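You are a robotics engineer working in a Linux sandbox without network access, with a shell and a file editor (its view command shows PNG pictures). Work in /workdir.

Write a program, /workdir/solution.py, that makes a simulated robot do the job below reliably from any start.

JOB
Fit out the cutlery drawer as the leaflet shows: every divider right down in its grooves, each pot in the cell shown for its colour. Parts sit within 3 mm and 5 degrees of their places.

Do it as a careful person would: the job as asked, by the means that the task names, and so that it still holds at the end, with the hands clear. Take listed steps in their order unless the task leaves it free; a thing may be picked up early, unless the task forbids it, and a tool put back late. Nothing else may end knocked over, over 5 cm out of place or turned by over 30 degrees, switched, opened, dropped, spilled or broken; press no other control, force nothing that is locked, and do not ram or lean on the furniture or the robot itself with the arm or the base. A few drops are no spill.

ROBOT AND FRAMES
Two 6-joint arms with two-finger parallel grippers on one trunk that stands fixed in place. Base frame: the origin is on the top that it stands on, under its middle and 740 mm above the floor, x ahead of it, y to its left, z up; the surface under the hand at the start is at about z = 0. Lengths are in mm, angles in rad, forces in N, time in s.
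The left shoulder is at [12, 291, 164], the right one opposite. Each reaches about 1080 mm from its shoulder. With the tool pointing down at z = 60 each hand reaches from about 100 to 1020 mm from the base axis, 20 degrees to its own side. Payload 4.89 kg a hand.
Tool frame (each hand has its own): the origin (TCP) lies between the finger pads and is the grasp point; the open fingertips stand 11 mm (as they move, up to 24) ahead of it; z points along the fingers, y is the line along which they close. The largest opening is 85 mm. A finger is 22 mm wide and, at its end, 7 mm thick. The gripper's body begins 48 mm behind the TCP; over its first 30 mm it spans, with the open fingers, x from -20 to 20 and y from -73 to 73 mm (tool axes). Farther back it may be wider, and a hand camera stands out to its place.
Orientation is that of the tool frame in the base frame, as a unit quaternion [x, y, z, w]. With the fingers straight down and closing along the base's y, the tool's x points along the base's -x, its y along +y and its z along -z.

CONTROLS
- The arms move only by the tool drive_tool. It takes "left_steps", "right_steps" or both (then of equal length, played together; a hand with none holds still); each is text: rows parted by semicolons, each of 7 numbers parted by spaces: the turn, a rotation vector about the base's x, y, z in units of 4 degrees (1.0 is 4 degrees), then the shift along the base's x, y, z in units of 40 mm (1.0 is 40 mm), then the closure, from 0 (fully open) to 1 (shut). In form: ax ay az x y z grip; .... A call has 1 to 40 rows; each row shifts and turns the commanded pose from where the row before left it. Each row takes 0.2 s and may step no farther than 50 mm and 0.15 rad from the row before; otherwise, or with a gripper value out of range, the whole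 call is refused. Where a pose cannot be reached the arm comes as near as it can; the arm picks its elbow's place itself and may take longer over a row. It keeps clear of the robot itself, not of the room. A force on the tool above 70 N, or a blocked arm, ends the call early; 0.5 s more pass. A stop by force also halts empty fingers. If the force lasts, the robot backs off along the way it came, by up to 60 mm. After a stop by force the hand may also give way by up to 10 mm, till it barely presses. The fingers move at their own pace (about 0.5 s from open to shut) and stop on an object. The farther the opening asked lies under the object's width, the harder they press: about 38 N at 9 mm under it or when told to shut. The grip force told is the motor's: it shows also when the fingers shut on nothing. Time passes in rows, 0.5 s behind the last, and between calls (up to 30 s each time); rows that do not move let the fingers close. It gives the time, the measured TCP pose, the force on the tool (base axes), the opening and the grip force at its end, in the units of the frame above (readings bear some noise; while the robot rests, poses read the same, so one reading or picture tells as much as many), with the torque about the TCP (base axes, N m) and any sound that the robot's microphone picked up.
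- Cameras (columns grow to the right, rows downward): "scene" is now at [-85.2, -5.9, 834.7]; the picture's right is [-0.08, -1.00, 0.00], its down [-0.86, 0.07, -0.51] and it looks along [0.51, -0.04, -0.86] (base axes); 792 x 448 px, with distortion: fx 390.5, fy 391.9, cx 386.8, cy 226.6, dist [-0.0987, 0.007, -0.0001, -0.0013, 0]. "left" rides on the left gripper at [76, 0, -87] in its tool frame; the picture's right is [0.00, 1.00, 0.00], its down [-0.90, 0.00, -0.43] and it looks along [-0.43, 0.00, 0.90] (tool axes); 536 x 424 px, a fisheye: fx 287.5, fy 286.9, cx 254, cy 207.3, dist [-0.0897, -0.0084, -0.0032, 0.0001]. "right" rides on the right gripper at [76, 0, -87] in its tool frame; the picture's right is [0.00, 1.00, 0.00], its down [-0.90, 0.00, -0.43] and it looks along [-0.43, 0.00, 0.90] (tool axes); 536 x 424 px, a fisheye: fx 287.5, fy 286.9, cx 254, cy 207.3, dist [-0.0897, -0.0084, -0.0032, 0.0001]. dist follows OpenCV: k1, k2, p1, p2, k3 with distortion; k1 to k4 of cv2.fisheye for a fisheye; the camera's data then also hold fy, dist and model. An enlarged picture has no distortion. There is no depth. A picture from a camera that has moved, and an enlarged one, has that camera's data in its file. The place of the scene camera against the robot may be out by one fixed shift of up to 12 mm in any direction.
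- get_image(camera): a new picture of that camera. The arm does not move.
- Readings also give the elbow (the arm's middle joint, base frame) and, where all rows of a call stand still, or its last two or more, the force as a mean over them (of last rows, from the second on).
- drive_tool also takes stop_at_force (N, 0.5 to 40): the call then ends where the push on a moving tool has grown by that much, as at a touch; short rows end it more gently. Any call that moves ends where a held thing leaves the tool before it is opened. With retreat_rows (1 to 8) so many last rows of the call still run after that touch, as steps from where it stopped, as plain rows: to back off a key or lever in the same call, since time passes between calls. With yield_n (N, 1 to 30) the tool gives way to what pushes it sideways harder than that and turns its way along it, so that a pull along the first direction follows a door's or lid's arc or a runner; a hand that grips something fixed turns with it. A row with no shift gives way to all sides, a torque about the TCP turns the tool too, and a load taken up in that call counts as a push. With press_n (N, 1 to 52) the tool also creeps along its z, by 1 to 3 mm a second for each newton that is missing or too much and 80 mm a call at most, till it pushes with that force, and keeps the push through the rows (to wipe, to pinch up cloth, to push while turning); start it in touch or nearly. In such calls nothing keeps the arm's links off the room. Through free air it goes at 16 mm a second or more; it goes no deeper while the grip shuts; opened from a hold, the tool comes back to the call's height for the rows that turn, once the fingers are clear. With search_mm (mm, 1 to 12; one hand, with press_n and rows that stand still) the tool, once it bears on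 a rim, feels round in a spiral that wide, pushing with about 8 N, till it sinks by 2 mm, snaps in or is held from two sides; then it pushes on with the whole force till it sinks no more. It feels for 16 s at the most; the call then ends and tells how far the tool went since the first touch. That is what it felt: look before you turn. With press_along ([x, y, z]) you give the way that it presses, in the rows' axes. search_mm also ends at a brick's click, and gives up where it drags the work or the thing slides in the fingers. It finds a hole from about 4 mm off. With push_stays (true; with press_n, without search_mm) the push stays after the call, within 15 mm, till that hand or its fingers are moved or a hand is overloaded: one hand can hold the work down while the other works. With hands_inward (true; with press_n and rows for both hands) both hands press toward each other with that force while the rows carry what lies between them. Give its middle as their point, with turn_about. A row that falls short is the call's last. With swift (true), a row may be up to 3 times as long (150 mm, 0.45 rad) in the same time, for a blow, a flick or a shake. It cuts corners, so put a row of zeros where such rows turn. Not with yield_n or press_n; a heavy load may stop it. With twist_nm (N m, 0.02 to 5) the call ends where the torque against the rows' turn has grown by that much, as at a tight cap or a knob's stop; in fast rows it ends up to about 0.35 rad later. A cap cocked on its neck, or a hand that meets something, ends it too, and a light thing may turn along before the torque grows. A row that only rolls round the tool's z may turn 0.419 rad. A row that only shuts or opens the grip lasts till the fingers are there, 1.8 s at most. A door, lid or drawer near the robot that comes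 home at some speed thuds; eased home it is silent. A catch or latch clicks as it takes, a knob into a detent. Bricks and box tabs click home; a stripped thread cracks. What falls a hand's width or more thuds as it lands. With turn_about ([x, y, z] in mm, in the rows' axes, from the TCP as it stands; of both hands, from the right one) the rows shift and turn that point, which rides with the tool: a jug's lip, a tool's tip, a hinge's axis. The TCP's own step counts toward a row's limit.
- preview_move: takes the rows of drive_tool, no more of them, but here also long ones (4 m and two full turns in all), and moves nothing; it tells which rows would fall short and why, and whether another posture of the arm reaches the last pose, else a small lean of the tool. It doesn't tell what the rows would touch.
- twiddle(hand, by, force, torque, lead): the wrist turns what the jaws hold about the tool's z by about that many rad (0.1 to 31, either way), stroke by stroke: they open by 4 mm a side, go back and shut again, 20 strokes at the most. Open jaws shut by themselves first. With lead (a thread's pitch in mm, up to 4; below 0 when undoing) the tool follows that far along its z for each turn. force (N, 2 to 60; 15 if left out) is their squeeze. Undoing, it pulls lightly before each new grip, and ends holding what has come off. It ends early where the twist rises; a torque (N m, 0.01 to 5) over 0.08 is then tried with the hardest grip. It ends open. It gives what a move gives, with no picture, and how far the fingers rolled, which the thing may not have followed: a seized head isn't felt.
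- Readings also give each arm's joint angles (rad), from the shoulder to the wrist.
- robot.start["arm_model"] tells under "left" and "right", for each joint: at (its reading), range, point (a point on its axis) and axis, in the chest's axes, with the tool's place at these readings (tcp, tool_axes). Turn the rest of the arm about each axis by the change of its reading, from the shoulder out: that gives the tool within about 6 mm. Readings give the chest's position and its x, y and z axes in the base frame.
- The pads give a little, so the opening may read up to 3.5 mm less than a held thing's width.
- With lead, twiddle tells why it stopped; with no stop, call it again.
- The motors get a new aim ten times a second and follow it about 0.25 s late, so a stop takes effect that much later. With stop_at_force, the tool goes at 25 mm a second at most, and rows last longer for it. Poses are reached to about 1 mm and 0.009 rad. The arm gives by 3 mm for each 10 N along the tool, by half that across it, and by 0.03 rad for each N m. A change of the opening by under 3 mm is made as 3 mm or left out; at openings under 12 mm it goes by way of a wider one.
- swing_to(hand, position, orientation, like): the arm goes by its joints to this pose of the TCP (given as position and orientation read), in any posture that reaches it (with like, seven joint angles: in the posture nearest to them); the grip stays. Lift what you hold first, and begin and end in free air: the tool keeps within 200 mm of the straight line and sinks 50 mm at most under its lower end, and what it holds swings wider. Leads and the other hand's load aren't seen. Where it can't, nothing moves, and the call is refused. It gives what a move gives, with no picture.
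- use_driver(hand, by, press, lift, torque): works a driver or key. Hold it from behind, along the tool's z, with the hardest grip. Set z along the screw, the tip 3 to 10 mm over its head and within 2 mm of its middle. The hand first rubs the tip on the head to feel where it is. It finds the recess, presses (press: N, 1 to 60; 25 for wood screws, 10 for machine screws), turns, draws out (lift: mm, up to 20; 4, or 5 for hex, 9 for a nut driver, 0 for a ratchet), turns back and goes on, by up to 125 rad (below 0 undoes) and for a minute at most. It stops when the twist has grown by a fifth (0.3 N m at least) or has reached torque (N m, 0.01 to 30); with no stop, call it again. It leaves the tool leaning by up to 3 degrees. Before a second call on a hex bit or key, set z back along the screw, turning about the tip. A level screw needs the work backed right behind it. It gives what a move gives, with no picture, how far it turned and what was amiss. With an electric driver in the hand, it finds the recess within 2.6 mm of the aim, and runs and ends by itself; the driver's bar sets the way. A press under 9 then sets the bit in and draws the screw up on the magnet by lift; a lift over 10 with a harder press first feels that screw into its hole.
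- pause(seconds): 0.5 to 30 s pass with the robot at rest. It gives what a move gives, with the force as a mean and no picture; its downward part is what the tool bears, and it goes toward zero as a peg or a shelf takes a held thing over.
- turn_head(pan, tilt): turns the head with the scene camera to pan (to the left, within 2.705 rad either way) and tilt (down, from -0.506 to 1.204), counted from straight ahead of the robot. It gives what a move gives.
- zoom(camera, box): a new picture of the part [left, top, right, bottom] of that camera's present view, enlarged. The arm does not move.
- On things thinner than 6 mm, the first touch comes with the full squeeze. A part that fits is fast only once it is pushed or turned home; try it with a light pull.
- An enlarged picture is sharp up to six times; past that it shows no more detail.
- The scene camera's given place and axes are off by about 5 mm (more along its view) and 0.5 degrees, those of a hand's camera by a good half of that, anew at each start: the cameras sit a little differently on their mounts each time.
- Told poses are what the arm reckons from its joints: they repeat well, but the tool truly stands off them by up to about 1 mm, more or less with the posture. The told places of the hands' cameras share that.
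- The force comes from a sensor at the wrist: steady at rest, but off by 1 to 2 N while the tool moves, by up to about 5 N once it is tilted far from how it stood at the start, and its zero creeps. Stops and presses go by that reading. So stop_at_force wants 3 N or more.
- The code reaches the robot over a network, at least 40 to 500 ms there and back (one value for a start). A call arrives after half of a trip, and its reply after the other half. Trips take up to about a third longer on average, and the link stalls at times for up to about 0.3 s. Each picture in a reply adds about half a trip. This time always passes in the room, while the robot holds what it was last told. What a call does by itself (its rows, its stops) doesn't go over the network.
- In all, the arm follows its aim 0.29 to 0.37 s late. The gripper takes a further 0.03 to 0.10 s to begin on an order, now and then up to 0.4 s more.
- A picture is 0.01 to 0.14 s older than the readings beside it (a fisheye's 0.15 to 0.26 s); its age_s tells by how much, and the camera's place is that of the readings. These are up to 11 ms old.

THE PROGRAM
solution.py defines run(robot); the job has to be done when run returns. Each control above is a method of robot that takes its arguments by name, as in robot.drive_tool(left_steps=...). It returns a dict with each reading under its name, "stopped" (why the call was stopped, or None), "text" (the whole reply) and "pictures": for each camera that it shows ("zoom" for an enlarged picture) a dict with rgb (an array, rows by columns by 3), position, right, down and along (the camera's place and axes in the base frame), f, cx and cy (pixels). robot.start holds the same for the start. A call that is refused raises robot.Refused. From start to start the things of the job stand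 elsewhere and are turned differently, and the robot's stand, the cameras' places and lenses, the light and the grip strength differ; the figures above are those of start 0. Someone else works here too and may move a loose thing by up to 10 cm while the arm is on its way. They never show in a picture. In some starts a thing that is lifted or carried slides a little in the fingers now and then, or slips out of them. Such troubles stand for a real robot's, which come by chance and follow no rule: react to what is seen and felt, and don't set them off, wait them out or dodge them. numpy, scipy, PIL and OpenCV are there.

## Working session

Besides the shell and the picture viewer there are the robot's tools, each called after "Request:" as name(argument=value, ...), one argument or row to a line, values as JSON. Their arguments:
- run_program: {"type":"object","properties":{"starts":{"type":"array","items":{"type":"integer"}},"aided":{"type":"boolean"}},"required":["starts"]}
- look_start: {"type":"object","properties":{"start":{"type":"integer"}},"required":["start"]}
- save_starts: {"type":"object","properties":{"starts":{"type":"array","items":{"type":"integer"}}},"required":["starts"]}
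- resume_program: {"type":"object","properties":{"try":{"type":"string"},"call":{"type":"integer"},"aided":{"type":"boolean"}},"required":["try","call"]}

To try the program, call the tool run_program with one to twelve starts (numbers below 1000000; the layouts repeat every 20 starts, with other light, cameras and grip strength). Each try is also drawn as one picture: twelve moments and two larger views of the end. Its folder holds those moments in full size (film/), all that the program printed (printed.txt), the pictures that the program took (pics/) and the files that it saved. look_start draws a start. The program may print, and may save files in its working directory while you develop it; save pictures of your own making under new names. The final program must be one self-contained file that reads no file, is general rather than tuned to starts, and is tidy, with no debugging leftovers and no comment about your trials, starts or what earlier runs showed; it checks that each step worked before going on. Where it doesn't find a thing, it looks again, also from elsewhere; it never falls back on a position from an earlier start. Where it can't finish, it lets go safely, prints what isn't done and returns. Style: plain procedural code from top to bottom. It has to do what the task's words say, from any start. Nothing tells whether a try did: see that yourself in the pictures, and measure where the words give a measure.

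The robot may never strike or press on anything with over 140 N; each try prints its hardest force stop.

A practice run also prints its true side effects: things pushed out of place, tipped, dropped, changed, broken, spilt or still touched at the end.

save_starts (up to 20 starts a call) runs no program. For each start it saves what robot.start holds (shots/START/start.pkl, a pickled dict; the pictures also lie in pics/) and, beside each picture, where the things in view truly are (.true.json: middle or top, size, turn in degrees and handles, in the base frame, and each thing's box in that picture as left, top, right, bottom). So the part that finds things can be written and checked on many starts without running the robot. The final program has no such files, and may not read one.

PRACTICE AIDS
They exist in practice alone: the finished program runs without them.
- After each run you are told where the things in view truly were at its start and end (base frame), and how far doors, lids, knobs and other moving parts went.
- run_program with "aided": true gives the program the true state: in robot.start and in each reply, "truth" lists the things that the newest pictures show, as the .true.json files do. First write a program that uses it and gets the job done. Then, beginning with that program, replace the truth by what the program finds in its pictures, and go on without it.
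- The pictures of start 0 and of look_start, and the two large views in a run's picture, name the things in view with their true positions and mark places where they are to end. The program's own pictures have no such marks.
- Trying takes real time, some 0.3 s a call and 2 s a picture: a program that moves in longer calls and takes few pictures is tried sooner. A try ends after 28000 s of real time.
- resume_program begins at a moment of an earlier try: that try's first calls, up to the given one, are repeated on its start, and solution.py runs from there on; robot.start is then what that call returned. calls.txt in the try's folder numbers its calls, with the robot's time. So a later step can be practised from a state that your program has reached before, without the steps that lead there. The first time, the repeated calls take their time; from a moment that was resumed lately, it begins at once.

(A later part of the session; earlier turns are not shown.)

```bash
cd /workdir && cat src/a_geometry.py src/b_motion.py
```

```text
"""Fit out a cutlery drawer as its leaflet shows.

Everything is located by fitting edge models to camera pictures. Lengths are in mm, angles in
degrees, and a pose is a 4x4 matrix in the base frame. A "thing" is a dict with a kind and a pose.
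"""
from contextlib import suppress
from itertools import islice, permutations, product
from types import SimpleNamespace

import cv2
import numpy as np
from numpy.linalg import inv, norm
from scipy.spatial.transform import Rotation

# The kit. The drawer's frame lies in the middle of its floor, x to the back and y to the left.
# A part's frame lies in its middle, x along its length and z up.
BOARD_TOP = 12
FLOOR_TOP = 20
WALL_HEIGHT = 56
LANE_WIDTH = 77.5
LANES = LANE_WIDTH * np.array([1.5, 0.5, -0.5, -1.5])
SHORT_X, CROSS_X, POT_X = -40, 58, 91.5
SIZES = {
    "lengthwise divider": (247, 10, 50),
    "cross divider": (307, 10, 50),
    "short divider": (71, 10, 50),
    "green pot": (65, 54, 54),
    "white pot": (65, 54, 54),
}

SIDES = {"left": 1, "right": -1}
TRAVEL_HEIGHT = 165
STATIONS = (((0, 40, 240), 100), ((20, 0, 180), 0), ((0, -40, 220), -100))  # for views of the drawer
POT_FALL = 32  # the fingers round a pot stop on its cell's rim, so it sinks the rest of the way by itself
HANDOVER_COST = 4  # the best grip costs 0
DOUBTFUL, LIKELY, SURE, CERTAIN = 0.43, 0.5, 0.58, 0.62  # merits of a fit, which run from 0 to 1

state = SimpleNamespace()


class Mishap(Exception):
    """A step went wrong, but another attempt may put it right."""


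class Unfinished(Exception):
    """The job cannot be carried on."""


# ---------------------------------------------------------------- geometry

def frame(position=(0, 0, 0), turn=(0, 0, 0)):
    """Pose from a position and a rotation vector."""
    pose = np.eye(4)
    pose[:3, :3] = Rotation.from_rotvec(turn, degrees=True).as_matrix()
    pose[:3, 3] = position
    return pose


def turn_of(pose):
    return Rotation.from_matrix(pose[:3, :3]).as_rotvec(degrees=True)


def twist_of(pose):
    return np.r_[pose[:3, 3], turn_of(pose)]


def apply(pose, points):
    return np.asarray(points, float) @ pose[:3, :3].T + pose[:3, 3]


def raised(pose, height):
    return frame((0, 0, height)) @ pose


def approach(tool, distance):
    return tool @ frame((0, 0, -distance))


def upright_tool(position, yaw):
    return frame(position, (0, 0, yaw)) @ frame(turn=(0, 180, 0))


def as_boxes(limits):
    """Rows of (x0, x1, y0, y1, z0, z1) as an array of low and high corners."""
    return np.sort(np.array(limits, float).reshape(-1, 3, 2), axis=2).transpose(0, 2, 1)


def points_in(boxes, count=2):
    """A grid of points through each of the boxes; with two to a side, their corners."""
    shares = np.array(list(product(np.linspace(0, 1, count), repeat=3)))
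    return (boxes[:, :1] + shares * (boxes[:, 1:] - boxes[:, :1])).reshape(-1, 3)


def depth_inside(points, pose, boxes):
    """How deep each point lies inside the boxes of a body; negative outside."""
    local = apply(inv(pose), points)[:, None]
    beyond = np.maximum(boxes[:, 0] - local, local - boxes[:, 1])
    return -(norm(beyond.clip(0), axis=2) + beyond.max(2).clip(None, 0)).min(1)


def runs(flags):
    """First and one-past-last index of each run of true values."""
    steps = np.diff(np.r_[0, flags.astype(int), 0])
    return zip(np.flatnonzero(steps > 0), np.flatnonzero(steps < 0))


def carve(solids, cuts):
    """Boxes with boxes cut out of them: gives the solid boxes that remain, and their edges."""
    every = as_boxes([*solids, *cuts])
    ticks = [np.unique(every[:, :, axis]) for axis in range(3)]
    cells = np.stack(np.meshgrid(*[(t[1:] + t[:-1]) / 2 for t in ticks], indexing="ij"), -1)
    full = np.zeros(cells.shape[:3], bool)
    for index, (low, high) in enumerate(every):
        full[((cells > low) & (cells < high)).all(-1)] = index < len(solids)
    boxes = [(*ticks[0][[i, i + 1]], *ticks[1][list(run)], *ticks[2][[k, k + 1]])
             for i, k in np.argwhere(full.any(1)) for run in runs(full[i, :, k])]
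    edges = []
    for axis in range(3):
        order = np.roll([0, 1, 2], -axis)
        grid = np.pad(full, 1).transpose(order)[1:-1]
        sharp = grid[:, 1:, 1:] ^ grid[:, :-1, 1:] ^ grid[:, 1:, :-1] ^ grid[:, :-1, :-1]
        edges += [[np.roll([ticks[axis][end], ticks[order[1]][j], ticks[order[2]][k]], axis) for end in run]
                  for j, k in np.argwhere(sharp.any(0)) for run in runs(sharp[:, j, k])]
    return boxes, edges


def pot_shape():
    """A pot is rounded, so its edges show as rings and posts a little off its box."""
    boxes, _ = carve([(-30.8, 30.8, -25.3, 25.3, -26.4, 26.4)], [(-29.7, 29.7, -24.2, 24.2, -24.2, 30)])
    edges = [[(a * 31.3, b * 25.8, -20), (a * 31.3, b * 25.8, 20)] for a, b in product((-1, 1), repeat=2)]
    for (inset, z), side in product(((-0.3, 26.4), (2.9, 26.4), (1.7, -26.4), (2.8, -24.2)), (-1, 1)):
        x, y = 32.5 - inset, 27 - inset
        edges += [[(-27, side * y, z), (27, side * y, z)], [(side * x, -21.5, z), (side * x, 21.5, z)]]
    return boxes, edges


def build_models():
    """For each kind of thing its solid boxes, its edges cut into short pieces, and where its colour shows."""
    ribs = LANE_WIDTH * np.array([-1, 0, 1])
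    shapes = {
        "drawer": carve([(-132, 132, -162, 162, -8, WALL_HEIGHT), (-150, -132, -175, 175, -8, 72)],
                        [(-120, 120, -150, 150, 0, 60),
                         (SHORT_X - 5.4, SHORT_X + 5.4, -152.65, 152.65, 0, 60),
                         (CROSS_X - 5.4, CROSS_X + 5.4, -154.5, 154.5, 0, 60),
                         *[(-124.5, 124.5, y - 5.4, y + 5.4, 0, 60) for y in ribs]]),
        "lengthwise divider": carve([(-123.5, 123.5, -5, 5, -25, 25)],
                                    [(CROSS_X - 6, CROSS_X + 6, -6, 6, 0, 30),
                                     (SHORT_X - 5.4, SHORT_X + 5.4, 2.35, 6, -30, 30),
                                     (SHORT_X - 5.4, SHORT_X + 5.4, -2.35, -6, -30, 30)]),
        "cross divider": carve([(-153.5, 153.5, -5, 5, -25, 25)], [(x - 6, x + 6, -6, 6, -30, 0) for x in ribs]),
        "short divider": carve([(-35.5, 35.5, -5, 5, -25, 25)], []),
        "green pot": pot_shape(),
        "white pot": pot_shape(),
    }
    models = {}
    for kind, (boxes, edges) in shapes.items():
        middles, halves, weights = [], [], []
        for first, last in np.array(edges, float):
            count = max(1, int(norm(last - first) / 6))
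            middles += [first + (index + 0.5) / count * (last - first) for index in range(count)]
            halves += [0.35 / count * (last - first)] * count
            weights += [min(1, 2 / np.sqrt(count))] * count
        core = np.array(list(product(np.linspace(-0.4, 0.4, 5), (-0.3, 0.3), (-0.3, 0.3))))
        models[kind] = {"boxes": as_boxes(boxes), "middles": np.array(middles), "halves": np.array(halves),
                        "weights": np.array(weights), "core": core * SIZES.get(kind, (150, 300, 0)),
                        "colour": "brown" if "divider" in kind else kind.split()[0] if "pot" in kind else "any"}
    return models


MODELS = build_models()
CUBE_TURNS = [frame(turn=turn) for turn in sorted(Rotation.create_group("O").as_rotvec(degrees=True), key=norm)]
ROLLS = np.array([frame(turn=(roll, 0, 0)) for roll in range(0, 360, 8)])
HALF_TURNS = [np.diag(signs) for signs in ((1., 1, 1, 1), (-1., -1, 1, 1), (1., -1, -1, 1), (-1., 1, -1, 1))]
SYMMETRIES = {kind: HALF_TURNS[:{"lengthwise divider": 1, "short divider": 4}.get(kind, 2)] for kind in SIZES}


def hull(kind):
    """The boxes that a thing fills, a part's hollows included."""
    return as_boxes([np.outer(SIZES[kind], (-0.5, 0.5)).ravel()]) if kind in SIZES else MODELS[kind]["boxes"]


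def fingertip(opening):
    """How far the fingertips stand ahead of the TCP."""
    return np.sqrt(57 ** 2 - (opening / 2 - 6.5) ** 2) - 33


def gripper_boxes(opening):
    """The gripper in the tool frame; the camera's housing comes last."""
    tip, pad = fingertip(opening), opening / 2
    fingers = [(-11, 11, pad, pad + 7, tip - 38, tip),
               (-9, 9, pad + 7, pad + 13, tip - 45, tip - 6),
               (-19, 19, pad + 1, pad + 31, tip - 58, tip - 39),
               (-20, 20, 0.6 * pad, 62 + 0.25 * pad, -95, tip - 55)]
    mirrored = [(x0, x1, -y0, -y1, z0, z1) for x0, x1, y0, y1, z0, z1 in fingers]
    return as_boxes([*fingers, *mirrored, (-20, 20, -30, 30, -95, -48), (-40, 40, -45, 45, -300, -80),
                     (-58, -38, -14, 14, -125, -80), (40, 100, -15, 15, -115, -75)])


# ---------------------------------------------------------------- moving

def tool_pose(hand):
    pose = frame(state.reading[hand + "_position"])
    pose[:3, :3] = Rotation.from_quat(state.reading[hand + "_orientation"]).as_matrix()
    return pose


def opening_of(hand):
    return state.reading[hand + "_width"]


def other_hand(hand):
    return "right" if hand == "left" else "left"


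def held_part(hand):
    grip = state.held[hand]
    return {"kind": grip["kind"], "pose": tool_pose(hand) @ inv(grip["pose"])}


def heading(hand, pose):
    """The tool's yaw at which the wrist stands in the middle of its range."""
    x, y, _ = apply(pose, (0, 0, -200)) - (60, 420 * SIDES[hand], 0)
    return np.degrees(np.arctan2(y, x) + SIDES[hand] * np.arcsin(min(1, 127 / np.hypot(x, y))))


def split(hand, pose):
    """A tool pose as position, lean and yaw, the yaw counted within the wrist's range."""
    lean = np.cross((0, 0, -1), pose[:3, 2])
    lean *= np.degrees(np.arctan2(norm(lean), -pose[2, 2])) / (norm(lean) + 1e-12)
    yaw, middle = turn_of(frame(turn=-lean) @ pose @ frame(turn=(0, 180, 0)))[2], heading(hand, pose)
    return np.r_[pose[:3, 3], lean[:2], middle + (yaw - middle + 180) % 360 - 180]


def wrist_turn(hand, pose):
    return split(hand, pose)[5] - heading(hand, pose)


def way_between(hand, first, last, pace, turn_pace):
    """Evenly spaced tool poses from one pose to another."""
    first, last = split(hand, first), split(hand, last)
    count = int(max(norm((last - first)[:3]) / pace, norm((last - first)[3:]) / turn_pace)) + 1
    return [frame(step[:3], (*step[3:5], 0)) @ upright_tool((0, 0, 0), step[5])
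            for step in np.linspace(first, last, count + 1)[1:]]


def rows_through(hand, poses):
    rows = [(*turn_of(pose @ inv(last)) / 4, *(pose - last)[:3, 3] / 40, state.closure[hand])
            for last, pose in zip([tool_pose(hand), *poses], poses)]
    return {hand + "_steps": "; ".join(" ".join(f"{value:.5f}" for value in row) for row in rows)}


def reachable(hand, *poses):
    """Whether the hand can go through these poses one after the other."""
    way = [tool_pose(hand)]
    for pose in poses:
        way += way_between(hand, way[-1], pose, 200, 60)
    with suppress(state.robot.Refused):
        return (all(abs(wrist_turn(hand, pose)) < 165 for pose in poses)
                and "fall short" not in state.robot.preview_move(**rows_through(hand, way[1:]))["text"])
    return False


def drive(hand, poses, **options):
    """Go through poses, one to a row; tell whether nothing stopped that."""
    start = tool_pose(hand)
    state.reading = state.robot.drive_tool(**rows_through(hand, poses), **options)
    stopped = state.reading["stopped"] or ""
    for holder, grip in state.held.items():
        if opening_of(holder) < grip["width"] - 5 or (holder == hand and "left the tool" in stopped):
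            back = (start - tool_pose(hand))[:3, 3] * (holder == hand)
            state.astray = held_part(holder)["pose"][:3, 3] + back * 70 / max(70, norm(back))  # the loss is felt late
            del state.held[holder]
            raise Mishap(f"a {grip['kind']} slipped out of the fingers")
    return not stopped


def move(hand, goal, pace=28, **options):
    """Go straight to a pose; tell whether nothing stopped that."""
    way = way_between(hand, tool_pose(hand), goal, pace, 6.5) + [goal]
    return all(drive(hand, way[first:first + 40], **options) for first in range(0, len(way), 40))


def feel_to(hand, goal, force=6, pace=5):
    """Go slowly toward a pose, up to a touch; tell whether the way was free."""
    return move(hand, goal, pace, stop_at_force=force)


def at_height(pose, height):
    return raised(pose, height - pose[2, 3])


def travel(hand, goal, height=TRAVEL_HEIGHT):
    """Go to a pose in free air, by a way that keeps above everything on the top."""
    here = tool_pose(hand)
    if grip := state.held.get(hand):
        corners = apply(inv(grip["pose"]), points_in(hull(grip["kind"])))
        height = max(height, *[115 - min(corners @ pose[2, :3]) for pose in [here, *way_between(hand, here, goal, 200, 20)]])
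    way = [at_height(here, height)] * int(here[2, 3] < height - 5) + [at_height(goal, max(height, goal[2, 3]))]
    for pose in way + [goal] * int(goal[2, 3] < height):
        if not move(hand, pose):
            raise Mishap("the arm met something on its way")


def settle(hand, goal, half_length):
    """Bring the hand to a pose more exactly than one move does, by hops that free the joints' play."""
    for _ in range(6):
        error = inv(goal) @ tool_pose(hand)
        sway = abs(np.radians(turn_of(error)[2])) * half_length
        if abs(error[1, 3]) + sway < 0.3 and abs(error[0, 3]) < 0.5:
            break
        drive(hand, [raised(goal, 12) @ frame(turn=(0, 0, 3.5 * (sway > 0.15))), goal, goal])


def set_opening(hand, opening):
    state.closure[hand] = float(np.clip(1 - opening / 85, 0, 1))
    drive(hand, [tool_pose(hand)] * 2)


def park(hand):
    """Take a hand out to its side, clear of the work and of the scene camera's view."""
    rest = upright_tool((560, 650 * SIDES[hand], 370), 0)
    if norm((tool_pose(hand) - rest)[:3, 3]) > 20:
        if tool_pose(hand)[2, 2] > -0.95:
            move(hand, approach(tool_pose(hand), 90))
        travel(hand, rest, 340)


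def use(hand):
    """Clear the room for a hand."""
    state.hand = hand
    park(other_hand(hand))
```

```bash
cd /workdir && cat src/c_vision.py src/e_parts.py
```

```text
# ---------------------------------------------------------------- pictures

def make_view(camera, picture):
    """A picture with its camera's pose and the grippers that may hide things in it."""
    told = np.eye(4)
    told[:3] = np.column_stack([picture[key] for key in ("right", "down", "along", "position")])
    hands = [(tool_pose(hand), gripper_boxes(opening_of(hand))[:-1 if hand == camera else None])
             for hand in SIDES]
    image = cv2.GaussianBlur(picture["rgb"].astype(np.float32), (0, 0), 0.7)
    return dict(picture, image=image, unexplained=np.ones(image.shape[:2], np.float32), mount=state.mounts[camera], told=told, pose=np.eye(4), hands=hands)


def look(camera):
    view = make_view(camera, state.robot.get_image(camera=camera)["pictures"][camera])
    if camera == "scene":
        state.scene = view
    return view


def look_from(hand, pose):
    """A view of a hand's camera from a tool pose, or from as near to it as the arm reaches."""
    for _ in range(8 * (abs(twist_of(inv(pose) @ tool_pose(hand))).max() > 5)):
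        if reachable(hand, pose):
            travel(hand, pose)
            break
        pose = frame(0.12 * ((480, 200 * SIDES[hand], 260) - pose[:3, 3])) @ pose
    return look(hand)


def zoom_on(points, margin=12):
    """An enlarged view of the scene camera that shows these points."""
    pixels, size = project(state.scene, points), np.array(state.scene["image"].shape[1::-1])
    low = (pixels.min(0) - margin).clip(0, size - 30)
    box = np.r_[low, (pixels.max(0) + margin).clip(low + 30, size)]
    return make_view("scene", state.robot.zoom(camera="scene", box=box.tolist())["pictures"]["zoom"])


def eye_of(view):
    """The camera's pose: as told, corrected for its mount and for this one view."""
    return view["told"] @ view["mount"]["pose"] @ view["pose"]


def project(view, points):
    local = apply(inv(eye_of(view)), points)
    depth = np.maximum(local[..., 2], 1e-3)
    x, y = local[..., 0] / depth, local[..., 1] / depth
    r2 = x * x + y * y + 1e-12
    if view.get("model") == "fisheye":
        angle = np.arctan(np.sqrt(r2))
        scale = angle * np.polyval([*view["dist"][::-1], 1], angle * angle) / np.sqrt(r2)
        x, y = x * scale, y * scale
    elif "dist" in view:
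        k1, k2, p1, p2, k3 = view["dist"]
        scale = np.polyval([k3, k2, k1, 1], np.minimum(r2, 3))
        x, y = (x * scale + 2 * p1 * x * y + p2 * (r2 + 2 * x * x),
                y * scale + 2 * p2 * x * y + p1 * (r2 + 2 * y * y))
    return np.stack([view["cx"] + view["f"] * x, view["cy"] + view.get("fy", view["f"]) * y], -1)


def in_picture(view, pixels, margin=5):
    inside = ((pixels > margin) & (pixels < np.array(view["image"].shape[1::-1]) - margin)).all(-1)
    if view.get("model") == "fisheye":
        inside &= norm(pixels - (view["cx"], view["cy"]), axis=-1) < 0.9 * view["f"]
    return inside


def sample(view, pixels):
    """Colours at a two-dimensional array of pixel positions."""
    return cv2.remap(view["image"], pixels.astype(np.float32), None, cv2.INTER_LINEAR,
                     borderMode=cv2.BORDER_REPLICATE)


def pick(view, values, pixels, outside):
    """Entries of a picture-sized array at pixel positions."""
    shown = in_picture(view, pixels)
    columns, rows = np.moveaxis(np.round(pixels * shown[..., None]).astype(int), -1, 0)
    return np.where(shown, values[rows, columns], outside)


def in_sight(view, points, things):
    """Which points lie in the picture with no thing and no gripper in front of them."""
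    seen = in_picture(view, project(view, points))
    eye = eye_of(view)[:3, 3]
    for pose, boxes in view["hands"] + [(t["pose"], MODELS[t["kind"]]["boxes"]) for t in things]:
        start = apply(inv(pose), points[seen])
        ray = apply(inv(pose), eye) - start
        length = norm(ray, axis=1, keepdims=True)
        cuts = (boxes[None] - start[:, None, None]) * (length / (ray + 1e-9))[:, None, None]
        enters, leaves = cuts.min(2).max(2).clip(0), np.minimum(cuts.max(2).min(2), length)
        seen[seen] = (leaves - enters).clip(0).sum(1) < 0.3
    return seen


# ---------------------------------------------------------------- fitting edge models

def find_edges(view, thing, others, reach):
    """Look across each visible edge piece of a thing for the real edge, up to reach mm away.

    Gives the pieces' places, how their picture moves with them (px per mm), the real edges'
    offsets (px), how distinct these are (0 to 1) and the pieces' indices in the model.
    """
    model = MODELS[thing["kind"]]
    points = apply(thing["pose"], model["middles"])
    halves = model["halves"] @ thing["pose"][:3, :3].T
    along = project(view, points + halves) - project(view, points - halves)
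    seen = in_sight(view, points, [thing, *others]) & (norm(along, axis=1) > 1.2)
    points, along = points[seen], along[seen]
    if not len(points):
        return points, points, *np.zeros((3, 0), int)
    across = along[:, ::-1] * (-1, 1) / norm(along, axis=1, keepdims=True)
    pixels = project(view, points)
    slope = ((project(view, points[:, None] + 0.1 * np.eye(3)) - pixels[:, None]) * across[:, None]).sum(2) / 0.1
    reach_px = np.clip(reach * norm(slope, axis=1, keepdims=True), 1.5, 24)
    offsets = np.arange(-np.ceil(reach_px.max()) - 2, np.ceil(reach_px.max()) + 2.1, 0.5)
    lines = pixels[:, None] + offsets[:, None] * across[:, None]
    profile = np.mean([sample(view, lines + s * along[:, None]) for s in np.linspace(-0.5, 0.5, 5)], axis=0)
    step = norm(profile[:, 4:] - profile[:, :-4], axis=2) + 1e-6
    before, here, after, offsets = step[:, :-2], step[:, 1:-1], step[:, 2:], offsets[3:-3]
    peaks = (here >= after) & (here > before) & (abs(offsets) <= reach_px)
    merit = peaks * np.sqrt(here) * np.exp(-(offsets / reach_px) ** 2)
    best = np.arange(len(points)), merit.argmax(1)
    fraction = (after - before) / np.maximum(4 * here - 2 * before - 2 * after, 1e-6)
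    contrast = here / (norm(profile[:, 3:-3], axis=2) + 40)
    distinct = np.clip((contrast[best] - 0.015) / 0.06, 0, 1) * peaks[best]
    return points, slope, offsets[best[1]] + 0.5 * fraction[best].clip(-1, 1), distinct, np.flatnonzero(seen)


def refine(views, things, free, reaches, others=()):
    """Fit the things' edges to the views by moving the free items.

    Each free item (a thing, a view or a camera mount) comes with its expected pose and with how
    far it may be off that, in three shifts and three turns. Others only hide what lies behind them.
    """
    stiffness = 1 / np.concatenate([spread for _, _, spread in free]) ** 2
    total = np.concatenate([twist_of(inv(expected) @ item["pose"]) for item, expected, _ in free])
    for reach in reaches:
        rows, offsets, weights, widths = [], [], [], []
        for view, thing in product(views, things):
            rest = [other for other in (*things, *others) if other is not thing]
            points, slope, offset, distinct, _ = find_edges(view, thing, rest, reach)
            row = np.zeros((len(points), len(free), 6))
            for index, (item, _, _) in enumerate(free):
                if item is thing or item is view or item is view["mount"]:
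                    pose, sign = (thing["pose"], 1) if item is thing else (eye_of(view), -1)
                    lever = np.radians(np.cross(points - pose[:3, 3], slope))
                    row[:, index] = sign * np.hstack([slope @ pose[:3, :3], lever @ pose[:3, :3]])
            rows.append(row.reshape(-1, len(total)))
            offsets.append(offset)
            weights.append(distinct)
            widths.append(np.maximum(0.4, 0.25 * reach * norm(slope, axis=1)))
        rows, offsets, weights, widths = map(np.concatenate, (rows, offsets, weights, widths))
        change = np.zeros(len(total))
        for loosened in (3, 2, 1.4, 1, 1):
            trust = weights / (1 + ((offsets - rows @ change) / (loosened * widths)) ** 2) / (0.6 + widths ** 2)
            change = np.linalg.solve(rows.T * trust @ rows + np.diag(stiffness),
                                     rows.T @ (trust * offsets) - stiffness * total)
        total += change
        for (item, expected, _), twist in zip(free, total.reshape(-1, 6)):
            item["pose"] = expected @ frame(twist[:3], twist[3:])


def rated(views, thing, others=()):
    """The thing with its support, the share of its visible edges that the views confirm, and its evidence.

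    Its weakest support is that of the edges along one of its three axes alone.
    """
    model = MODELS[thing["kind"]]
    confirmed, visible = np.zeros((2, 3))
    for view in views:
        points, slope, offset, distinct, pieces = find_edges(view, thing, others, 1.2)
        weights = model["weights"][pieces] * pick(view, view["unexplained"], project(view, points), 1)
        along = model["halves"][pieces] != 0
        confirmed += weights * distinct * np.exp(-offset ** 2 / (1 + (0.7 * norm(slope, axis=1)) ** 2)) @ along
        visible += weights @ along
    return dict(thing, support=confirmed.sum() / (visible.sum() + 4), weakest=min((confirmed + 0.5) / (visible + 1.5)),
                evidence=confirmed.sum() - 0.35 * visible.sum())


def explain(views, things):
    """Mark the edges of known things in the views, so that nothing else is fitted to them."""
    for view, thing in product(views, things):
        model = MODELS[thing["kind"]]
        seen = in_sight(view, apply(thing["pose"], model["middles"]), things)
        ends = [apply(thing["pose"], (model["middles"] + side * model["halves"])[seen]) for side in (-1.5, 1.5)]
        cv2.polylines(view["unexplained"], list(np.round(project(view, np.stack(ends, 1))).astype(np.int32)), False, 0.1, 2)


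# ---------------------------------------------------------------- searching

def edge_field(view, blur):
    """Complex map of edges: its size tells how distinct they are, half its angle their normal."""
    logs = np.log(view["image"] + 25)
    doubled = ((cv2.Sobel(logs, -1, 1, 0) + 1j * cv2.Sobel(logs, -1, 0, 1)) ** 2).sum(2)
    field = doubled / (abs(doubled) + 0.15) * view["unexplained"]
    return cv2.GaussianBlur(field.real, (0, 0), blur) + 1j * cv2.GaussianBlur(field.imag, (0, 0), blur)


def variations(pose, *steps):
    """The pose shifted and turned by every combination of steps along and about its own axes."""
    return [pose @ frame(step[:3], step[3:]) for step in product(*steps)]


def apply_each(poses, points):
    return points @ poses[:, :3, :3].transpose(0, 2, 1) + poses[:, None, :3, 3]


def edge_match(view, middles, halves, blur):
    """From -1 to 1: how well the view shows an edge along each short piece, give or take blur mm."""
    first, last = project(view, middles - halves), project(view, middles + halves)
    distance = norm(middles - eye_of(view)[:3, 3], axis=-1).mean() if middles.size else 1e3
    field = pick(view, edge_field(view, blur * view["f"] / distance), (first + last) / 2, 0)
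    return -(field * np.exp(-2j * np.angle((last - first) @ (1, 1j)))).real


def best_apart(scores, marks, gap, count):
    """Indices of the best scores whose marks lie at least a gap apart."""
    scores, chosen = scores.copy(), []
    while len(chosen) < count and scores.max(initial=-np.inf) > -np.inf:
        chosen.append(scores.argmax())
        scores[norm(marks - marks[chosen[-1]], axis=2).max(1) < gap] = -np.inf
    return chosen


def best_fit(views, kind, guesses, spread, reach, others=(), tries=3):
    """Fit a thing from the guesses that match best, and give the fit with the most support."""
    guesses, model = np.array(guesses), MODELS[kind]
    middle = {"kind": kind, "pose": guesses[len(guesses) // 2]}
    match = np.zeros(len(guesses))
    for view in views:
        seen = in_sight(view, apply(middle["pose"], model["middles"]), [middle, *others])
        halves = model["halves"][seen] @ guesses[:, :3, :3].transpose(0, 2, 1)
        match += edge_match(view, apply_each(guesses, model["middles"][seen]), halves, reach / 2) @ model["weights"][seen]
    fits = []
    for index in best_apart(match, apply_each(guesses, model["middles"][::9]), 1.7 * reach, tries):
        thing = {"kind": kind, "pose": guesses[index]}
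        refine(views, [thing], [(thing, thing["pose"], spread)], np.geomspace(1.5 * reach, 1.2, 4), others)
        fits.append(rated(views, thing, others))
    return max(fits, key=lambda thing: thing["support"])


def colour_likeness(colours, name):
    """From 0 to 1: how well white-balanced colours match a material."""
    red, green, blue = np.moveaxis(colours + 6, -1, 0)
    warm, verdant = (red - blue) / (red + blue), (2 * green - red - blue) / (2 * green + red + blue)
    margin = {
        "any": np.ones_like(warm),
        "green": (verdant - 0.09) / 0.06,
        "white": np.minimum(0.085 - abs(warm), 0.06 - abs(verdant)) / 0.05,
        "brown": np.minimum(np.interp(warm, (0.03, 0.15, 0.45), (-0.5, 0.25, 0.5)), (0.06 - verdant) / 0.05),
    }[name]
    return np.clip(0.5 + margin, 0.02, 1)


def colour_seen(view, pixels, name):
    return pick(view, colour_likeness(view["image"] / view["mount"]["white"], name), pixels, 0.5)


def sweep(views, kind, rest, radius, cell):
    """Shift a thing level from a resting pose, and turn it, to where its edges and colour show.

    Gives the scores and poses of the peaks, the best first.
    """
    model = MODELS[kind]
    pieces, ways = (model[key][::2] @ rest[:3, :3].T for key in ("middles", "halves"))
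    core = model["core"] @ rest[:3, :3].T
    points = np.vstack([pieces, core])
    heights, levels = np.unique(np.round(points[:, 2] / 1.25) * 1.25, return_inverse=True)
    reach, margin = int(radius / cell), int(norm(points[:, :2], axis=1).max() / cell) + 1
    axis = np.arange(-reach - margin, reach + margin + 1) * cell
    volume = np.stack(np.meshgrid(heights, axis, axis, indexing="ij")[::-1], -1) + rest[:3, 3]
    level, upright, likeness = (np.zeros(volume.shape[:3], t) for t in (np.complex64, np.float32, np.float32))
    for view in views:
        pixels = project(view, volume)
        blur = 0.6 * cell * view["f"] / norm(eye_of(view)[:3, 3] - rest[:3, 3])
        field = pick(view, edge_field(view, blur), pixels, 0)
        up, left, ahead = np.gradient(pixels @ (1, 1j))
        normal = np.sqrt(field).conj()
        level += abs(field) * np.exp(2j * np.arctan2((normal * left).real, (normal * ahead).real))
        upright -= (field * np.exp(-2j * np.angle(up))).real
        likeness += colour_seen(view, pixels, model["colour"]) / len(views)
    best, best_yaw = np.zeros((2, 2 * reach + 1, 2 * reach + 1))
    for yaw in np.linspace(0, 180, 4 * (margin // 2), endpoint=False):
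        turn = np.exp(1j * np.radians(yaw))
        corners = np.round(points[:, :2] @ (1, 1j) * turn / cell) + margin * (1 + 1j)
        windows = [np.s_[k, int(c.imag):int(c.imag) + len(best), int(c.real):int(c.real) + len(best)]
                   for k, c in zip(levels, corners)]
        phases = np.exp(-2j * np.angle(ways[:, :2] @ (1, 1j) * turn)).astype(np.complex64)
        score = sum(weight * (upright[window] if abs(way[2]) > 0.1 else -(level[window] * phase).real)
                    for window, way, phase, weight in zip(windows, ways, phases, model["weights"][::2].astype(np.float32)))
        score *= (sum(likeness[window] for window in windows[len(pieces):]) / len(core)) ** 2
        best_yaw[score > best] = yaw
        best = np.maximum(best, score)
    peaks = np.argwhere((best == cv2.dilate(best, np.ones((5, 5)))) & (best > 0))
    found = [(best[row, column] / len(views) / model["weights"][::2].sum(),
              frame(rest[:3, 3] + cell * np.array([column - reach, row - reach, 0]), (0, 0, best_yaw[row, column]))
              @ frame(turn=turn_of(rest))) for row, column in peaks]
    return sorted(found, key=lambda entry: -entry[0])


# ---------------------------------------------------------------- finding parts

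def colour_match(views, thing, others):
    """How much of a part's sides shows in its own colour."""
    sides = [(x, y, z) for x, y, z in product(np.linspace(-0.42, 0.42, 7), (-0.35, 0, 0.35), (-0.2, 0.1, 0.4))
             if y or abs(x) > 0.4]
    points = apply(thing["pose"], np.array(sides) * SIZES[thing["kind"]])
    likeness = [0.5]
    for view in views:
        colours = sample(view, project(view, points[None]))[0] / view["mount"]["white"]
        likeness.extend(colour_likeness(colours, MODELS[thing["kind"]]["colour"])[in_sight(view, points, others)])
    return np.mean(likeness)


def merit_of(views, fit, others):
    support = min(fit["support"], fit["weakest"] + (0.35 if "pot" in fit["kind"] else 0.2))
    return support * min(1, colour_match(views, fit, others) / 0.7)


def fit_near(views, kind, pose, others):
    """Fit a part that rests roughly at a pose."""
    if "pot" in kind:
        top, shifts, tilts = frame((0, 0, 27)), (-3, 0, 3), (-16, -8, 0, 8, 16)
        trials = [(np.array(variations(pose @ top, shifts, shifts, (-7, 0, 7), tilt, tilt, (-5, 0, 5))) @ inv(top),
                   (5, 5, 5, doubt, doubt, 5), cost) for tilt, doubt, cost in (([0], 0.3, 0), (tilts, 5, 0.03))]
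    else:
        slides = np.arange(-0.25, 0.25, 2 / SIZES[kind][0]) * SIZES[kind][0]
        trials = [(variations(pose, slides, range(-12, 13, 2), [0], [0], [0], [0]), (5, 5, 0.5, 0.3, 0.1, 3), 0)]
    fits = []
    for guesses, spread, cost in trials:
        fit = best_fit(views, kind, guesses, spread, 2.2, others, 2 if "pot" in kind else 4)
        fits.append(dict(fit, merit=merit_of(views, fit, others) - cost))
    return max(fits, key=lambda fit: fit["merit"])


def search_standing(views, kind, centre, radius, others):
    """Fits of parts of a kind that stand upright near a centre, on the board or, if pots, also beside it."""
    size, pot = np.array(SIZES[kind]), "pot" in kind
    rest = frame((*centre[:2], size[2] / 2 + (7 if pot else BOARD_TOP)))
    fits = []
    for posture in [rest @ half_turn for half_turn in HALF_TURNS[:2 if len(SYMMETRIES[kind]) == 1 else 1]]:
        peaks = sweep(views, kind, posture, radius, 3 if pot else 2)
        tried, taken = [], list(others)
        for score, pose in peaks:
            if score < 0.25 * peaks[0][0] or len(tried) == 7:
                break
            if (all(abs(apply(inv(other), pose[:3, 3]) / (size + 20)).max() > 0.2 for other in tried)
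                    and not any(overlap({"kind": kind, "pose": pose}, other, 3) for other in taken)):
                tried.append(pose)
                fits.append(fit_near(views, kind, pose, others))
                taken += [fits[-1]] * int(fits[-1]["merit"] > 0.52)
    return fits


def overlap(thing, other, gap=0):
    """Whether the core of a part lies in another thing, or within a gap of it."""
    core = np.array(list(product(np.linspace(-0.4, 0.4, 25), (-0.3, 0, 0.3), (-0.3, 0, 0.3)))) * SIZES[thing["kind"]]
    return depth_inside(apply(thing["pose"], core), other["pose"], hull(other["kind"])).max() > -gap


def keep_best(fits):
    kept = []
    for fit in sorted(fits, key=lambda fit: (fit["merit"] < LIKELY, -fit["evidence"])):
        if not any(overlap(fit, other, -1.5) for other in kept):
            kept.append(fit)
    return kept
```

```bash
cd /workdir && cat src/e_parts2.py; cat dev.py wrap.py build.sh final.sh res.sh
```

```text
def picture_lines(view, centre, radius):
    """Straight edges that a view shows round a centre, as pairs of rays from the camera to their ends."""
    axis = np.arange(-radius, radius)
    pixels = project(view, np.stack([*np.meshgrid(axis, axis), np.zeros((len(axis),) * 2)], -1) + centre)
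    image = 110 * np.log(sample(view, pixels) / 28 + 1) * in_picture(view, pixels)[..., None]
    found = [cv2.createLineSegmentDetector(quant=1.2).detect(image[..., colour].astype(np.uint8))[0] for colour in (0, 2)]
    ends = np.vstack([lines.reshape(-1, 2, 2) for lines in found if lines is not None] + [np.zeros((0, 2, 2))])
    ends = ends[norm(ends[:, 0] - ends[:, 1], axis=1) > 18]
    return np.pad(ends - radius, ((0, 0), (0, 0), (0, 1))) + centre - eye_of(view)[:3, 3]


def space_lines(views, centre, radius):
    """Straight edges in space near a centre, found where the lines of two views cut; the clearest first."""
    sights = [(eye_of(view)[:3, 3], picture_lines(view, np.r_[centre[:2], 50], radius + 60)) for view in views]
    lines = []
    for (eye, rays), (other_eye, other_rays) in permutations(sights, 2):
        normals = np.cross(other_rays[:, 0], other_rays[:, 1])
        reach = (normals @ (other_eye - eye))[:, None] / (np.einsum("iek,jk->ije", rays, normals) + 1e-9)
        ends = (eye + reach[..., None] * rays[:, None]).reshape(-1, 2, 3)
        lines.append(ends[((ends[..., 2] > -3) & (ends[..., 2] < 140)).all(1)])
    lines = np.vstack(lines)
    ways = lines[:, 1:] - lines[:, :1]
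    middles = lines[:, :1] + ways * np.linspace(0.1, 0.9, 6)[:, None]
    matches = np.sort([edge_match(view, middles, ways / 12, 0.7).mean(1) for view in views], axis=0)
    return lines, matches[-3] + 0.5 * matches.mean(0)


def poses_on_line(kind, line):
    """Poses in which a part has one of its outer edges along a line."""
    way, size = line[1] - line[0], np.array(SIZES[kind])
    along = frame(line.mean(0))
    along[:3, :3] = Rotation.align_vectors([way], [(1, 0, 0)])[0].as_matrix()
    rolls = along @ ROLLS
    poses = {}
    for turn in CUBE_TURNS:
        length, width, height = np.round(abs(turn[:3, :3]) @ size)
        if length > max(norm(way) - 4, size[0] / 2):
            slides = np.linspace(-0.5, 0.5, 3 if length < 100 else 7) * (length - norm(way))
            poses[length, width] = [rolls @ frame((slide, width / 2, height / 2)) @ turn for slide in slides]
    return np.reshape(list(poses.values()), (-1, 4, 4))


def best_way_up(views, kind, guesses, spread, others):
    """The best fit among the ways in which a part can fill the same box."""
    size, turns = np.array(SIZES[kind]), []
    for turn in CUBE_TURNS:
        known = any(np.allclose(turn @ same, other) for same in SYMMETRIES[kind] for other in turns)
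        turns += [turn] * (np.allclose(abs(turn[:3, :3]) @ size, size) and not known)
    fits = [best_fit(views, kind, np.array(guesses) @ turn, spread, 2.2, others, 2) for turn in turns]
    return max(fits, key=lambda fit: fit["evidence"])


def plausibility(views, kind, poses, others):
    """How well the views' edges and colours agree with a part at each of these poses; -inf where none can be."""
    model, match = MODELS[kind], np.full(len(poses), -np.inf)
    inner = apply_each(poses, 0.6 * points_in(hull(kind)))
    tint = np.mean([colour_seen(view, project(view, inner), model["colour"]).mean(1) for view in views], axis=0)
    keep = np.flatnonzero(tint > 0.5)
    for other in others:
        depths = depth_inside(inner[keep].reshape(-1, 3), other["pose"], hull(other["kind"]))
        keep = keep[depths.reshape(-1, 8).max(1) < 1]
    pieces = np.s_[::len(model["middles"]) // 60 + 1]
    middles = apply_each(poses[keep], model["middles"][pieces])
    halves = model["halves"][pieces] @ poses[keep, :3, :3].transpose(0, 2, 1)
    edges = sum(edge_match(view, middles, halves, 1.2) @ model["weights"][pieces] for view in views)
    match[keep] = edges * tint[keep] ** 2
    return match


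def search_fallen(views, kind, centre, radius, others):
    """Fits of parts of a kind that lie any way up near a centre."""
    size = np.array(SIZES[kind])
    lines, clearness = space_lines(views, centre, radius)
    lengths = norm(lines[:, 1] - lines[:, 0], axis=1)
    clearness[(lengths < size[0] / 6) | (lengths > size[0] + 4) | (behind_leaflet(lines.mean(1)) > 0)] = -np.inf
    chosen = best_apart(clearness, np.stack([lines.mean(1), abs(lines[:, 1] - lines[:, 0]) / 2], 1), 2.5, 250)
    poses = np.vstack([poses_on_line(kind, line) for line in lines[chosen]] + [np.zeros((0, 4, 4))])
    lowest = apply_each(poses, points_in(hull(kind)))[..., 2].min(1)
    poses = poses[(lowest > -4) & (lowest < 90) & (norm(poses[:, :2, 3] - centre[:2], axis=1) < radius)]
    if not len(poses):
        return []
    batches = np.array_split(poses, len(poses) // 4000 + 1)
    match = np.concatenate([plausibility(views, kind, batch, others) for batch in batches])
    outline = np.concatenate([poses[:, None, :3, 3], abs(poses[:, None, :3, :3]) @ size / 2], 1)
    fits, spread, slides = [], (5, 5, 5, 6, 6, 6), np.arange(-0.2, 0.2, 3 / size[0]) * size[0]
    for index in best_apart(match, outline, 6, 200):
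        rivals = [fit["merit"] for fit in fits if overlap(fit, {"kind": kind, "pose": poses[index]})]
        if len(fits) < 36 and len(rivals) < 9 and max(rivals, default=0) < 0.7:
            fit = best_fit(views, kind, variations(poses[index], slides, [0], [0], [0], [0], [0]), spread, 2.2, others, 1)
            fits.append(dict(fit, merit=merit_of(views, fit, others)))
    polished = []
    for fit in keep_best(fits)[:4]:
        guesses = variations(fit["pose"], slides, (-3, 0, 3), (-3, 0, 3), (-8, 0, 8), [0], [0])
        best = best_way_up(views, kind, guesses, spread, others)
        polished.append(dict(best, merit=merit_of(views, best, others)))
    return polished


def hands_for(point):
    """Both hands, first the one on whose side of the drawer a point lies."""
    return sorted(SIDES, key=lambda hand: SIDES[hand] * (state.drawer["pose"][1, 3] - point[1]))


def best_merit(fits, kinds):
    return max((fit["merit"] for fit in fits if fit["kind"] in kinds), default=0)


def is_aslant(part):
    return abs(part["pose"][2, :3]).max() < 0.98


def failures_at(pose):
    """The attempts that failed on a part that lay at this spot."""
    return [failed for failed in state.failed if norm((failed["part"]["pose"] - pose)[:3, 3]) < 12]


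def survey(centre, kinds, wanted, thorough):
    """Look at a spot from three sides, and fit the parts of these kinds that stand there.

    In a thorough look, or where no wanted part stands, wanted parts are also sought lying any way up.
    """
    hand = hands_for(centre)[0]
    use(hand)
    set_opening(hand, 85)
    yaws = (-115, 0, 115) if split(hand, tool_pose(hand))[5] < 0 else (115, 0, -115)
    views = [look_from(hand, frame((*centre[:2], 0), (0, 0, yaw)) @ upright_tool((-25, 0, 240), 0)) for yaw in yaws]
    with suppress(Mishap):
        track_drawer(views, [])
    explain(views, fixtures())
    fits = [fit for kind in kinds for fit in search_standing(views, kind, centre, 200, fixtures())]
    if thorough or best_merit(fits, wanted) < SURE:
        park(hand)
        views.append(zoom_on(np.r_[centre[:2], 0] + list(product((-200, 200), (-200, 200), (0, 80)))))
        known = fixtures() + [fit for fit in keep_best(fits) if fit["merit"] > CERTAIN]
        explain(views, known)
        fits += [fit for kind in wanted for fit in search_fallen(views, kind, centre, 190, known)]
    for fit in fits:
        fit["pose"] = max((fit["pose"] @ same for same in SYMMETRIES[fit["kind"]]), key=lambda pose: round(pose[2, 2], 3))
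        fit["merit"] -= 0.05 * len(failures_at(fit["pose"])) * (fit["merit"] < CERTAIN)
    note("survey", centre, thorough, things=keep_best(fits), views=views)
    return fits


def find_loose(wanted):
    """Search for parts of the wanted kinds: where one went astray, beside the drawer, then all round it."""
    missing = [place["kind"] for place in state.places if not place["filled"]]
    is_long = SIZES[wanted[0]][0] > 100
    kinds = [kind for kind in SIZES if kind in missing and (SIZES[kind][0] > 100) == is_long]
    side = 1 if is_long else -1
    zones = [(-10, 285 * side), (80, 400 * side), (0, 0), (-200, 250 * side), (-10, -285 * side), (-200, -250 * side)]
    spots = [(state.astray, True)] * (state.astray is not None)
    spots += [(apply(state.drawer["pose"], (x, y, 0)), False) for x, y in zones]
    fits = state.loose
    for centre, thorough in spots:
        fits = keep_best(fits + survey(centre, kinds, wanted, thorough))
        if best_merit(fits, wanted) >= SURE:
            break
    state.loose, state.astray = [], None
    least = np.clip(best_merit(fits, wanted), DOUBTFUL, LIKELY)
    for fit in fits:
        if fit["merit"] >= least and fit["kind"] in missing:
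            missing.remove(fit["kind"])
            state.loose.append(fit)
    if not best_merit(state.loose, wanted):
        raise Mishap(f"no {' or '.join(wanted)} was found")
import pickle, glob, time, sys
src=''.join(open(f).read() for f in sorted(glob.glob('/workdir/src/[a-y]_*.py')))
exec(compile(src,'prog','exec'),globals())
if 'tool_pose' not in globals():
    def tool_pose(hand):
        pose=np.eye(4); pose[:3,:3]=Rotation.from_quat(state.reading[hand+'_orientation']).as_matrix(); pose[:3,3]=state.reading[hand+'_position']; return pose
    def opening_of(hand): return state.reading[hand+'_width']
from sheet import sheet
def note(*a,**k): pass
np.set_printoptions(precision=2,suppress=True,linewidth=200)
def fresh(): state.mounts={c:dict(pose=np.eye(4),white=np.ones(3,np.float32)) for c in ('scene','left','right')}
def load(s):
    d='runs/%s_start%d'%('011' if s<10 else '012',s)
    L=pickle.load(open(d+'/log.pkl','rb')); T=pickle.load(open(d+'/truth.pkl','rb')); fresh(); V=[]
    for l in L:
        state.reading=l['r']; V.append(make_view(l['hand'],l['pic'])); V[-1]['truth']=l['truth']; V[-1]['cam']=l['hand']
    return V,T
def twist(p): return np.r_[p[:3,3],turn_of(p)]
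def draw(view,things,scale=1,text=''):
    im=cv2.resize(np.ascontiguousarray(view['rgb'][:,:,::-1]),None,fx=scale,fy=scale,interpolation=cv2.INTER_CUBIC)
    for t in things:
        P=apply(t['pose'],MODELS[t['kind']]['middles']); P=P[in_sight(view,P,things)]
        for u in project(view,P): cv2.circle(im,tuple(np.round(((u+.5)*scale-.5)*16).astype(int)),14,(0,0,255) if t['kind']!='drawer' else (255,0,0),-1,cv2.LINE_AA,4)
    if text: cv2.putText(im,text,(5,22),0,0.7,(0,255,255),2)
    return im
def calibrated(s):
    V,T=load(s); m,D=pickle.load(open('cal.pkl','rb'))[s]; state.mounts=m; state.drawer=D; state.places=[]
    for v in V:
        for c in m:
            if v['mount'] is not m[c] and v['cam']==c: v['mount']=m[c]
    return V,T
def tilt_of(p): return np.degrees(np.arccos(np.clip(p[2,2],-1,1)))
def yaw_of(p): return np.degrees(np.arctan2(p[1,0],p[0,0]))
def err(fit,T):
    c=[t for t in T if t['name']==fit['kind']]; t=min(c,key=lambda t:norm(t['centre']-fit['pose'][:3,3]))
    ty=t['yaw']+(90 if 'length' in t['name'] else 0)
    return np.r_[fit['pose'][:3,3]-t['centre'],(yaw_of(fit['pose'])-ty+(180 if 'length' in t['name'] else 90))%(360 if 'length' in t['name'] else 180)-(180 if 'length' in t['name'] else 90),tilt_of(fit['pose'])-t['tilt']]
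def notes(run):
    N=pickle.load(open(glob.glob('/workdir/runs/'+run+'*')[0]+'/notes.pkl','rb')) if not run[-1].isdigit() or '_' not in run else pickle.load(open('/workdir/runs/'+run+'/notes.pkl','rb'))
    return N
def open_note(n):
    state.drawer=n['drawer']; state.places=n['places'] if 'places' in n else [dict(kind=k,pose=p,filled=True) for k,p in n['placed']]; state.loose=n['loose']
    for v in n['views']:
        v['rgb']=cv2.imdecode(v['jpg'],1); v['image']=cv2.GaussianBlur(v['rgb'].astype(np.float32),(0,0),0.7); v['unexplained']=np.ones(v['image'].shape[:2],np.float32)
    state.leaflet_y=n.get('leaflet_y') or [t['centre'][1]-state.drawer['pose'][1,3] for t in (n['truth'] or [])+[dict(name='leaflet',centre=[0,60+state.drawer['pose'][1,3]])] if 'leaflet' in t['name']][0]
    return n['views']


# ======== dev wrapper ========
import pickle, time, traceback
_log = open("log.txt", "w"); _notes = []; _t0 = time.process_time()
np.set_printoptions(legacy="1.25", precision=2, suppress=True, linewidth=250)
_truth = [None]
def _err(fit):
    T = _truth[0]
    if not T: return ""
    T = T["things"] if isinstance(T, dict) else T
    c = [t for t in T if t["name"] == fit["kind"]]
    if not c: return "no truth"
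    p = fit["pose"]; t = min(c, key=lambda t: norm(t["centre"] - p[:3, 3]))
    return "err %s true yaw %s tilt %s" % ((p[:3, 3] - t["centre"]).round(1), t["yaw"], t["tilt"])
def _slim(v):
    d = {k: x for k, x in v.items() if k not in ("image", "rgb", "unexplained")}
    d["mount"] = dict(v["mount"]); d["jpg"] = cv2.imencode(".jpg", v["rgb"], [1, 96, cv2.IMWRITE_JPEG_SAMPLING_FACTOR, cv2.IMWRITE_JPEG_SAMPLING_FACTOR_444])[1]
    return d
def note(tag, *a, things=(), views=(), hand=None):
    print("[%d] %s t=%.0f call %d cpu %.0f:" % (len(_notes), tag, state.reading["time"], _Spy.n, time.process_time() - _t0), *a, file=_log)
    for f in things:
        p = f["pose"]
        print("     ", f["kind"][:6], p[:3, 3].round(1), "yaw %.1f tilt %.1f" % (np.degrees(np.arctan2(p[1, 0], p[0, 0])), np.degrees(np.arccos(min(1, p[2, 2])))),
              *["%s %.2f" % (k, f[k]) for k in ("support", "colour", "merit") if k in f], _err(f), file=_log)
    _log.flush()
    _notes.append(dict(tag=tag, things=[dict(t) for t in things], views=[_slim(v) for v in views], truth=_truth[0],
                       drawer=dict(getattr(state, "drawer", {})), places=[dict(p) for p in state.places], astray=state.astray, leaflet_y=getattr(state, "leaflet_y", None), loose=[dict(t) for t in state.loose], held=dict(state.held),
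                       tools={h: tool_pose(h) for h in SIDES}))
    pickle.dump({k: v for k, v in vars(state).items() if k not in ("robot", "reading", "scene")}, open("state%04d.pkl" % _Spy.n, "wb")) if tag in ("grip", "mishap", "survey") else 0
class _Spy:
    n = 0
    def __init__(s, r): s.r = r; s.start = r.start; s.Refused = r.Refused; _truth[0] = r.start.get("truth")
    def __getattr__(s, name):
        def call(**k):
            _Spy.n += 1
            r = getattr(s.r, name)(**k)
            if r.get("truth") and name in ("get_image", "zoom"):
                new = r["truth"]["things"] if isinstance(r["truth"], dict) else r["truth"]
                if name == "get_image" or not _truth[0]: _truth[0] = new
            if name == "drive_tool":
                h = "left" if "left_steps" in k else "right"
                odd = [l for l in r["text"].split("\n") if "out of reach" in l or "sound" in l.lower() or "heard" in l]
                st = r["stopped"] or ""
                if odd or (st and "as much as was asked" not in st): print("   !", _Spy.n, r["time"], h, r[h + "_position"], r[h + "_width"], st[:160], [o[:200] for o in odd], file=_log)
            return r
        return call
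_run = run
def run(robot):
    try: _run(_Spy(robot))
    except Exception:
        print(traceback.format_exc()[-250:]); print(traceback.format_exc(), file=_log)
    finally:
        print("end t=%.0f calls %d cpu %.0f placed %d" % (state.reading["time"], _Spy.n, time.process_time() - _t0, sum(p["filled"] for p in state.places)))
        _log.flush(); pickle.dump(_notes, open("notes.pkl", "wb"))
#!/bin/bash
cd /workdir; cat src/[a-y]_*.py wrap.py $1 > solution.py; python -c "import ast;ast.parse(open('solution.py').read())"; wc -l solution.py
#!/bin/bash
cd /workdir; cat src/[a-y]_*.py | grep -v '^ *note(' > solution.py; python -c "import ast;ast.parse(open('solution.py').read())"; grep -n "note" solution.py; wc -l solution.py; awk 'length>120' solution.py | wc -l
#!/bin/bash
# res.sh RUN CALL UNTIL
printf 'PATH="/workdir/runs/%s/state%04d.pkl"; UNTIL=%d\n' $1 $2 $3 | cat x_res.py x_t.py - > x_all.py; ./build.sh x_all.py
```

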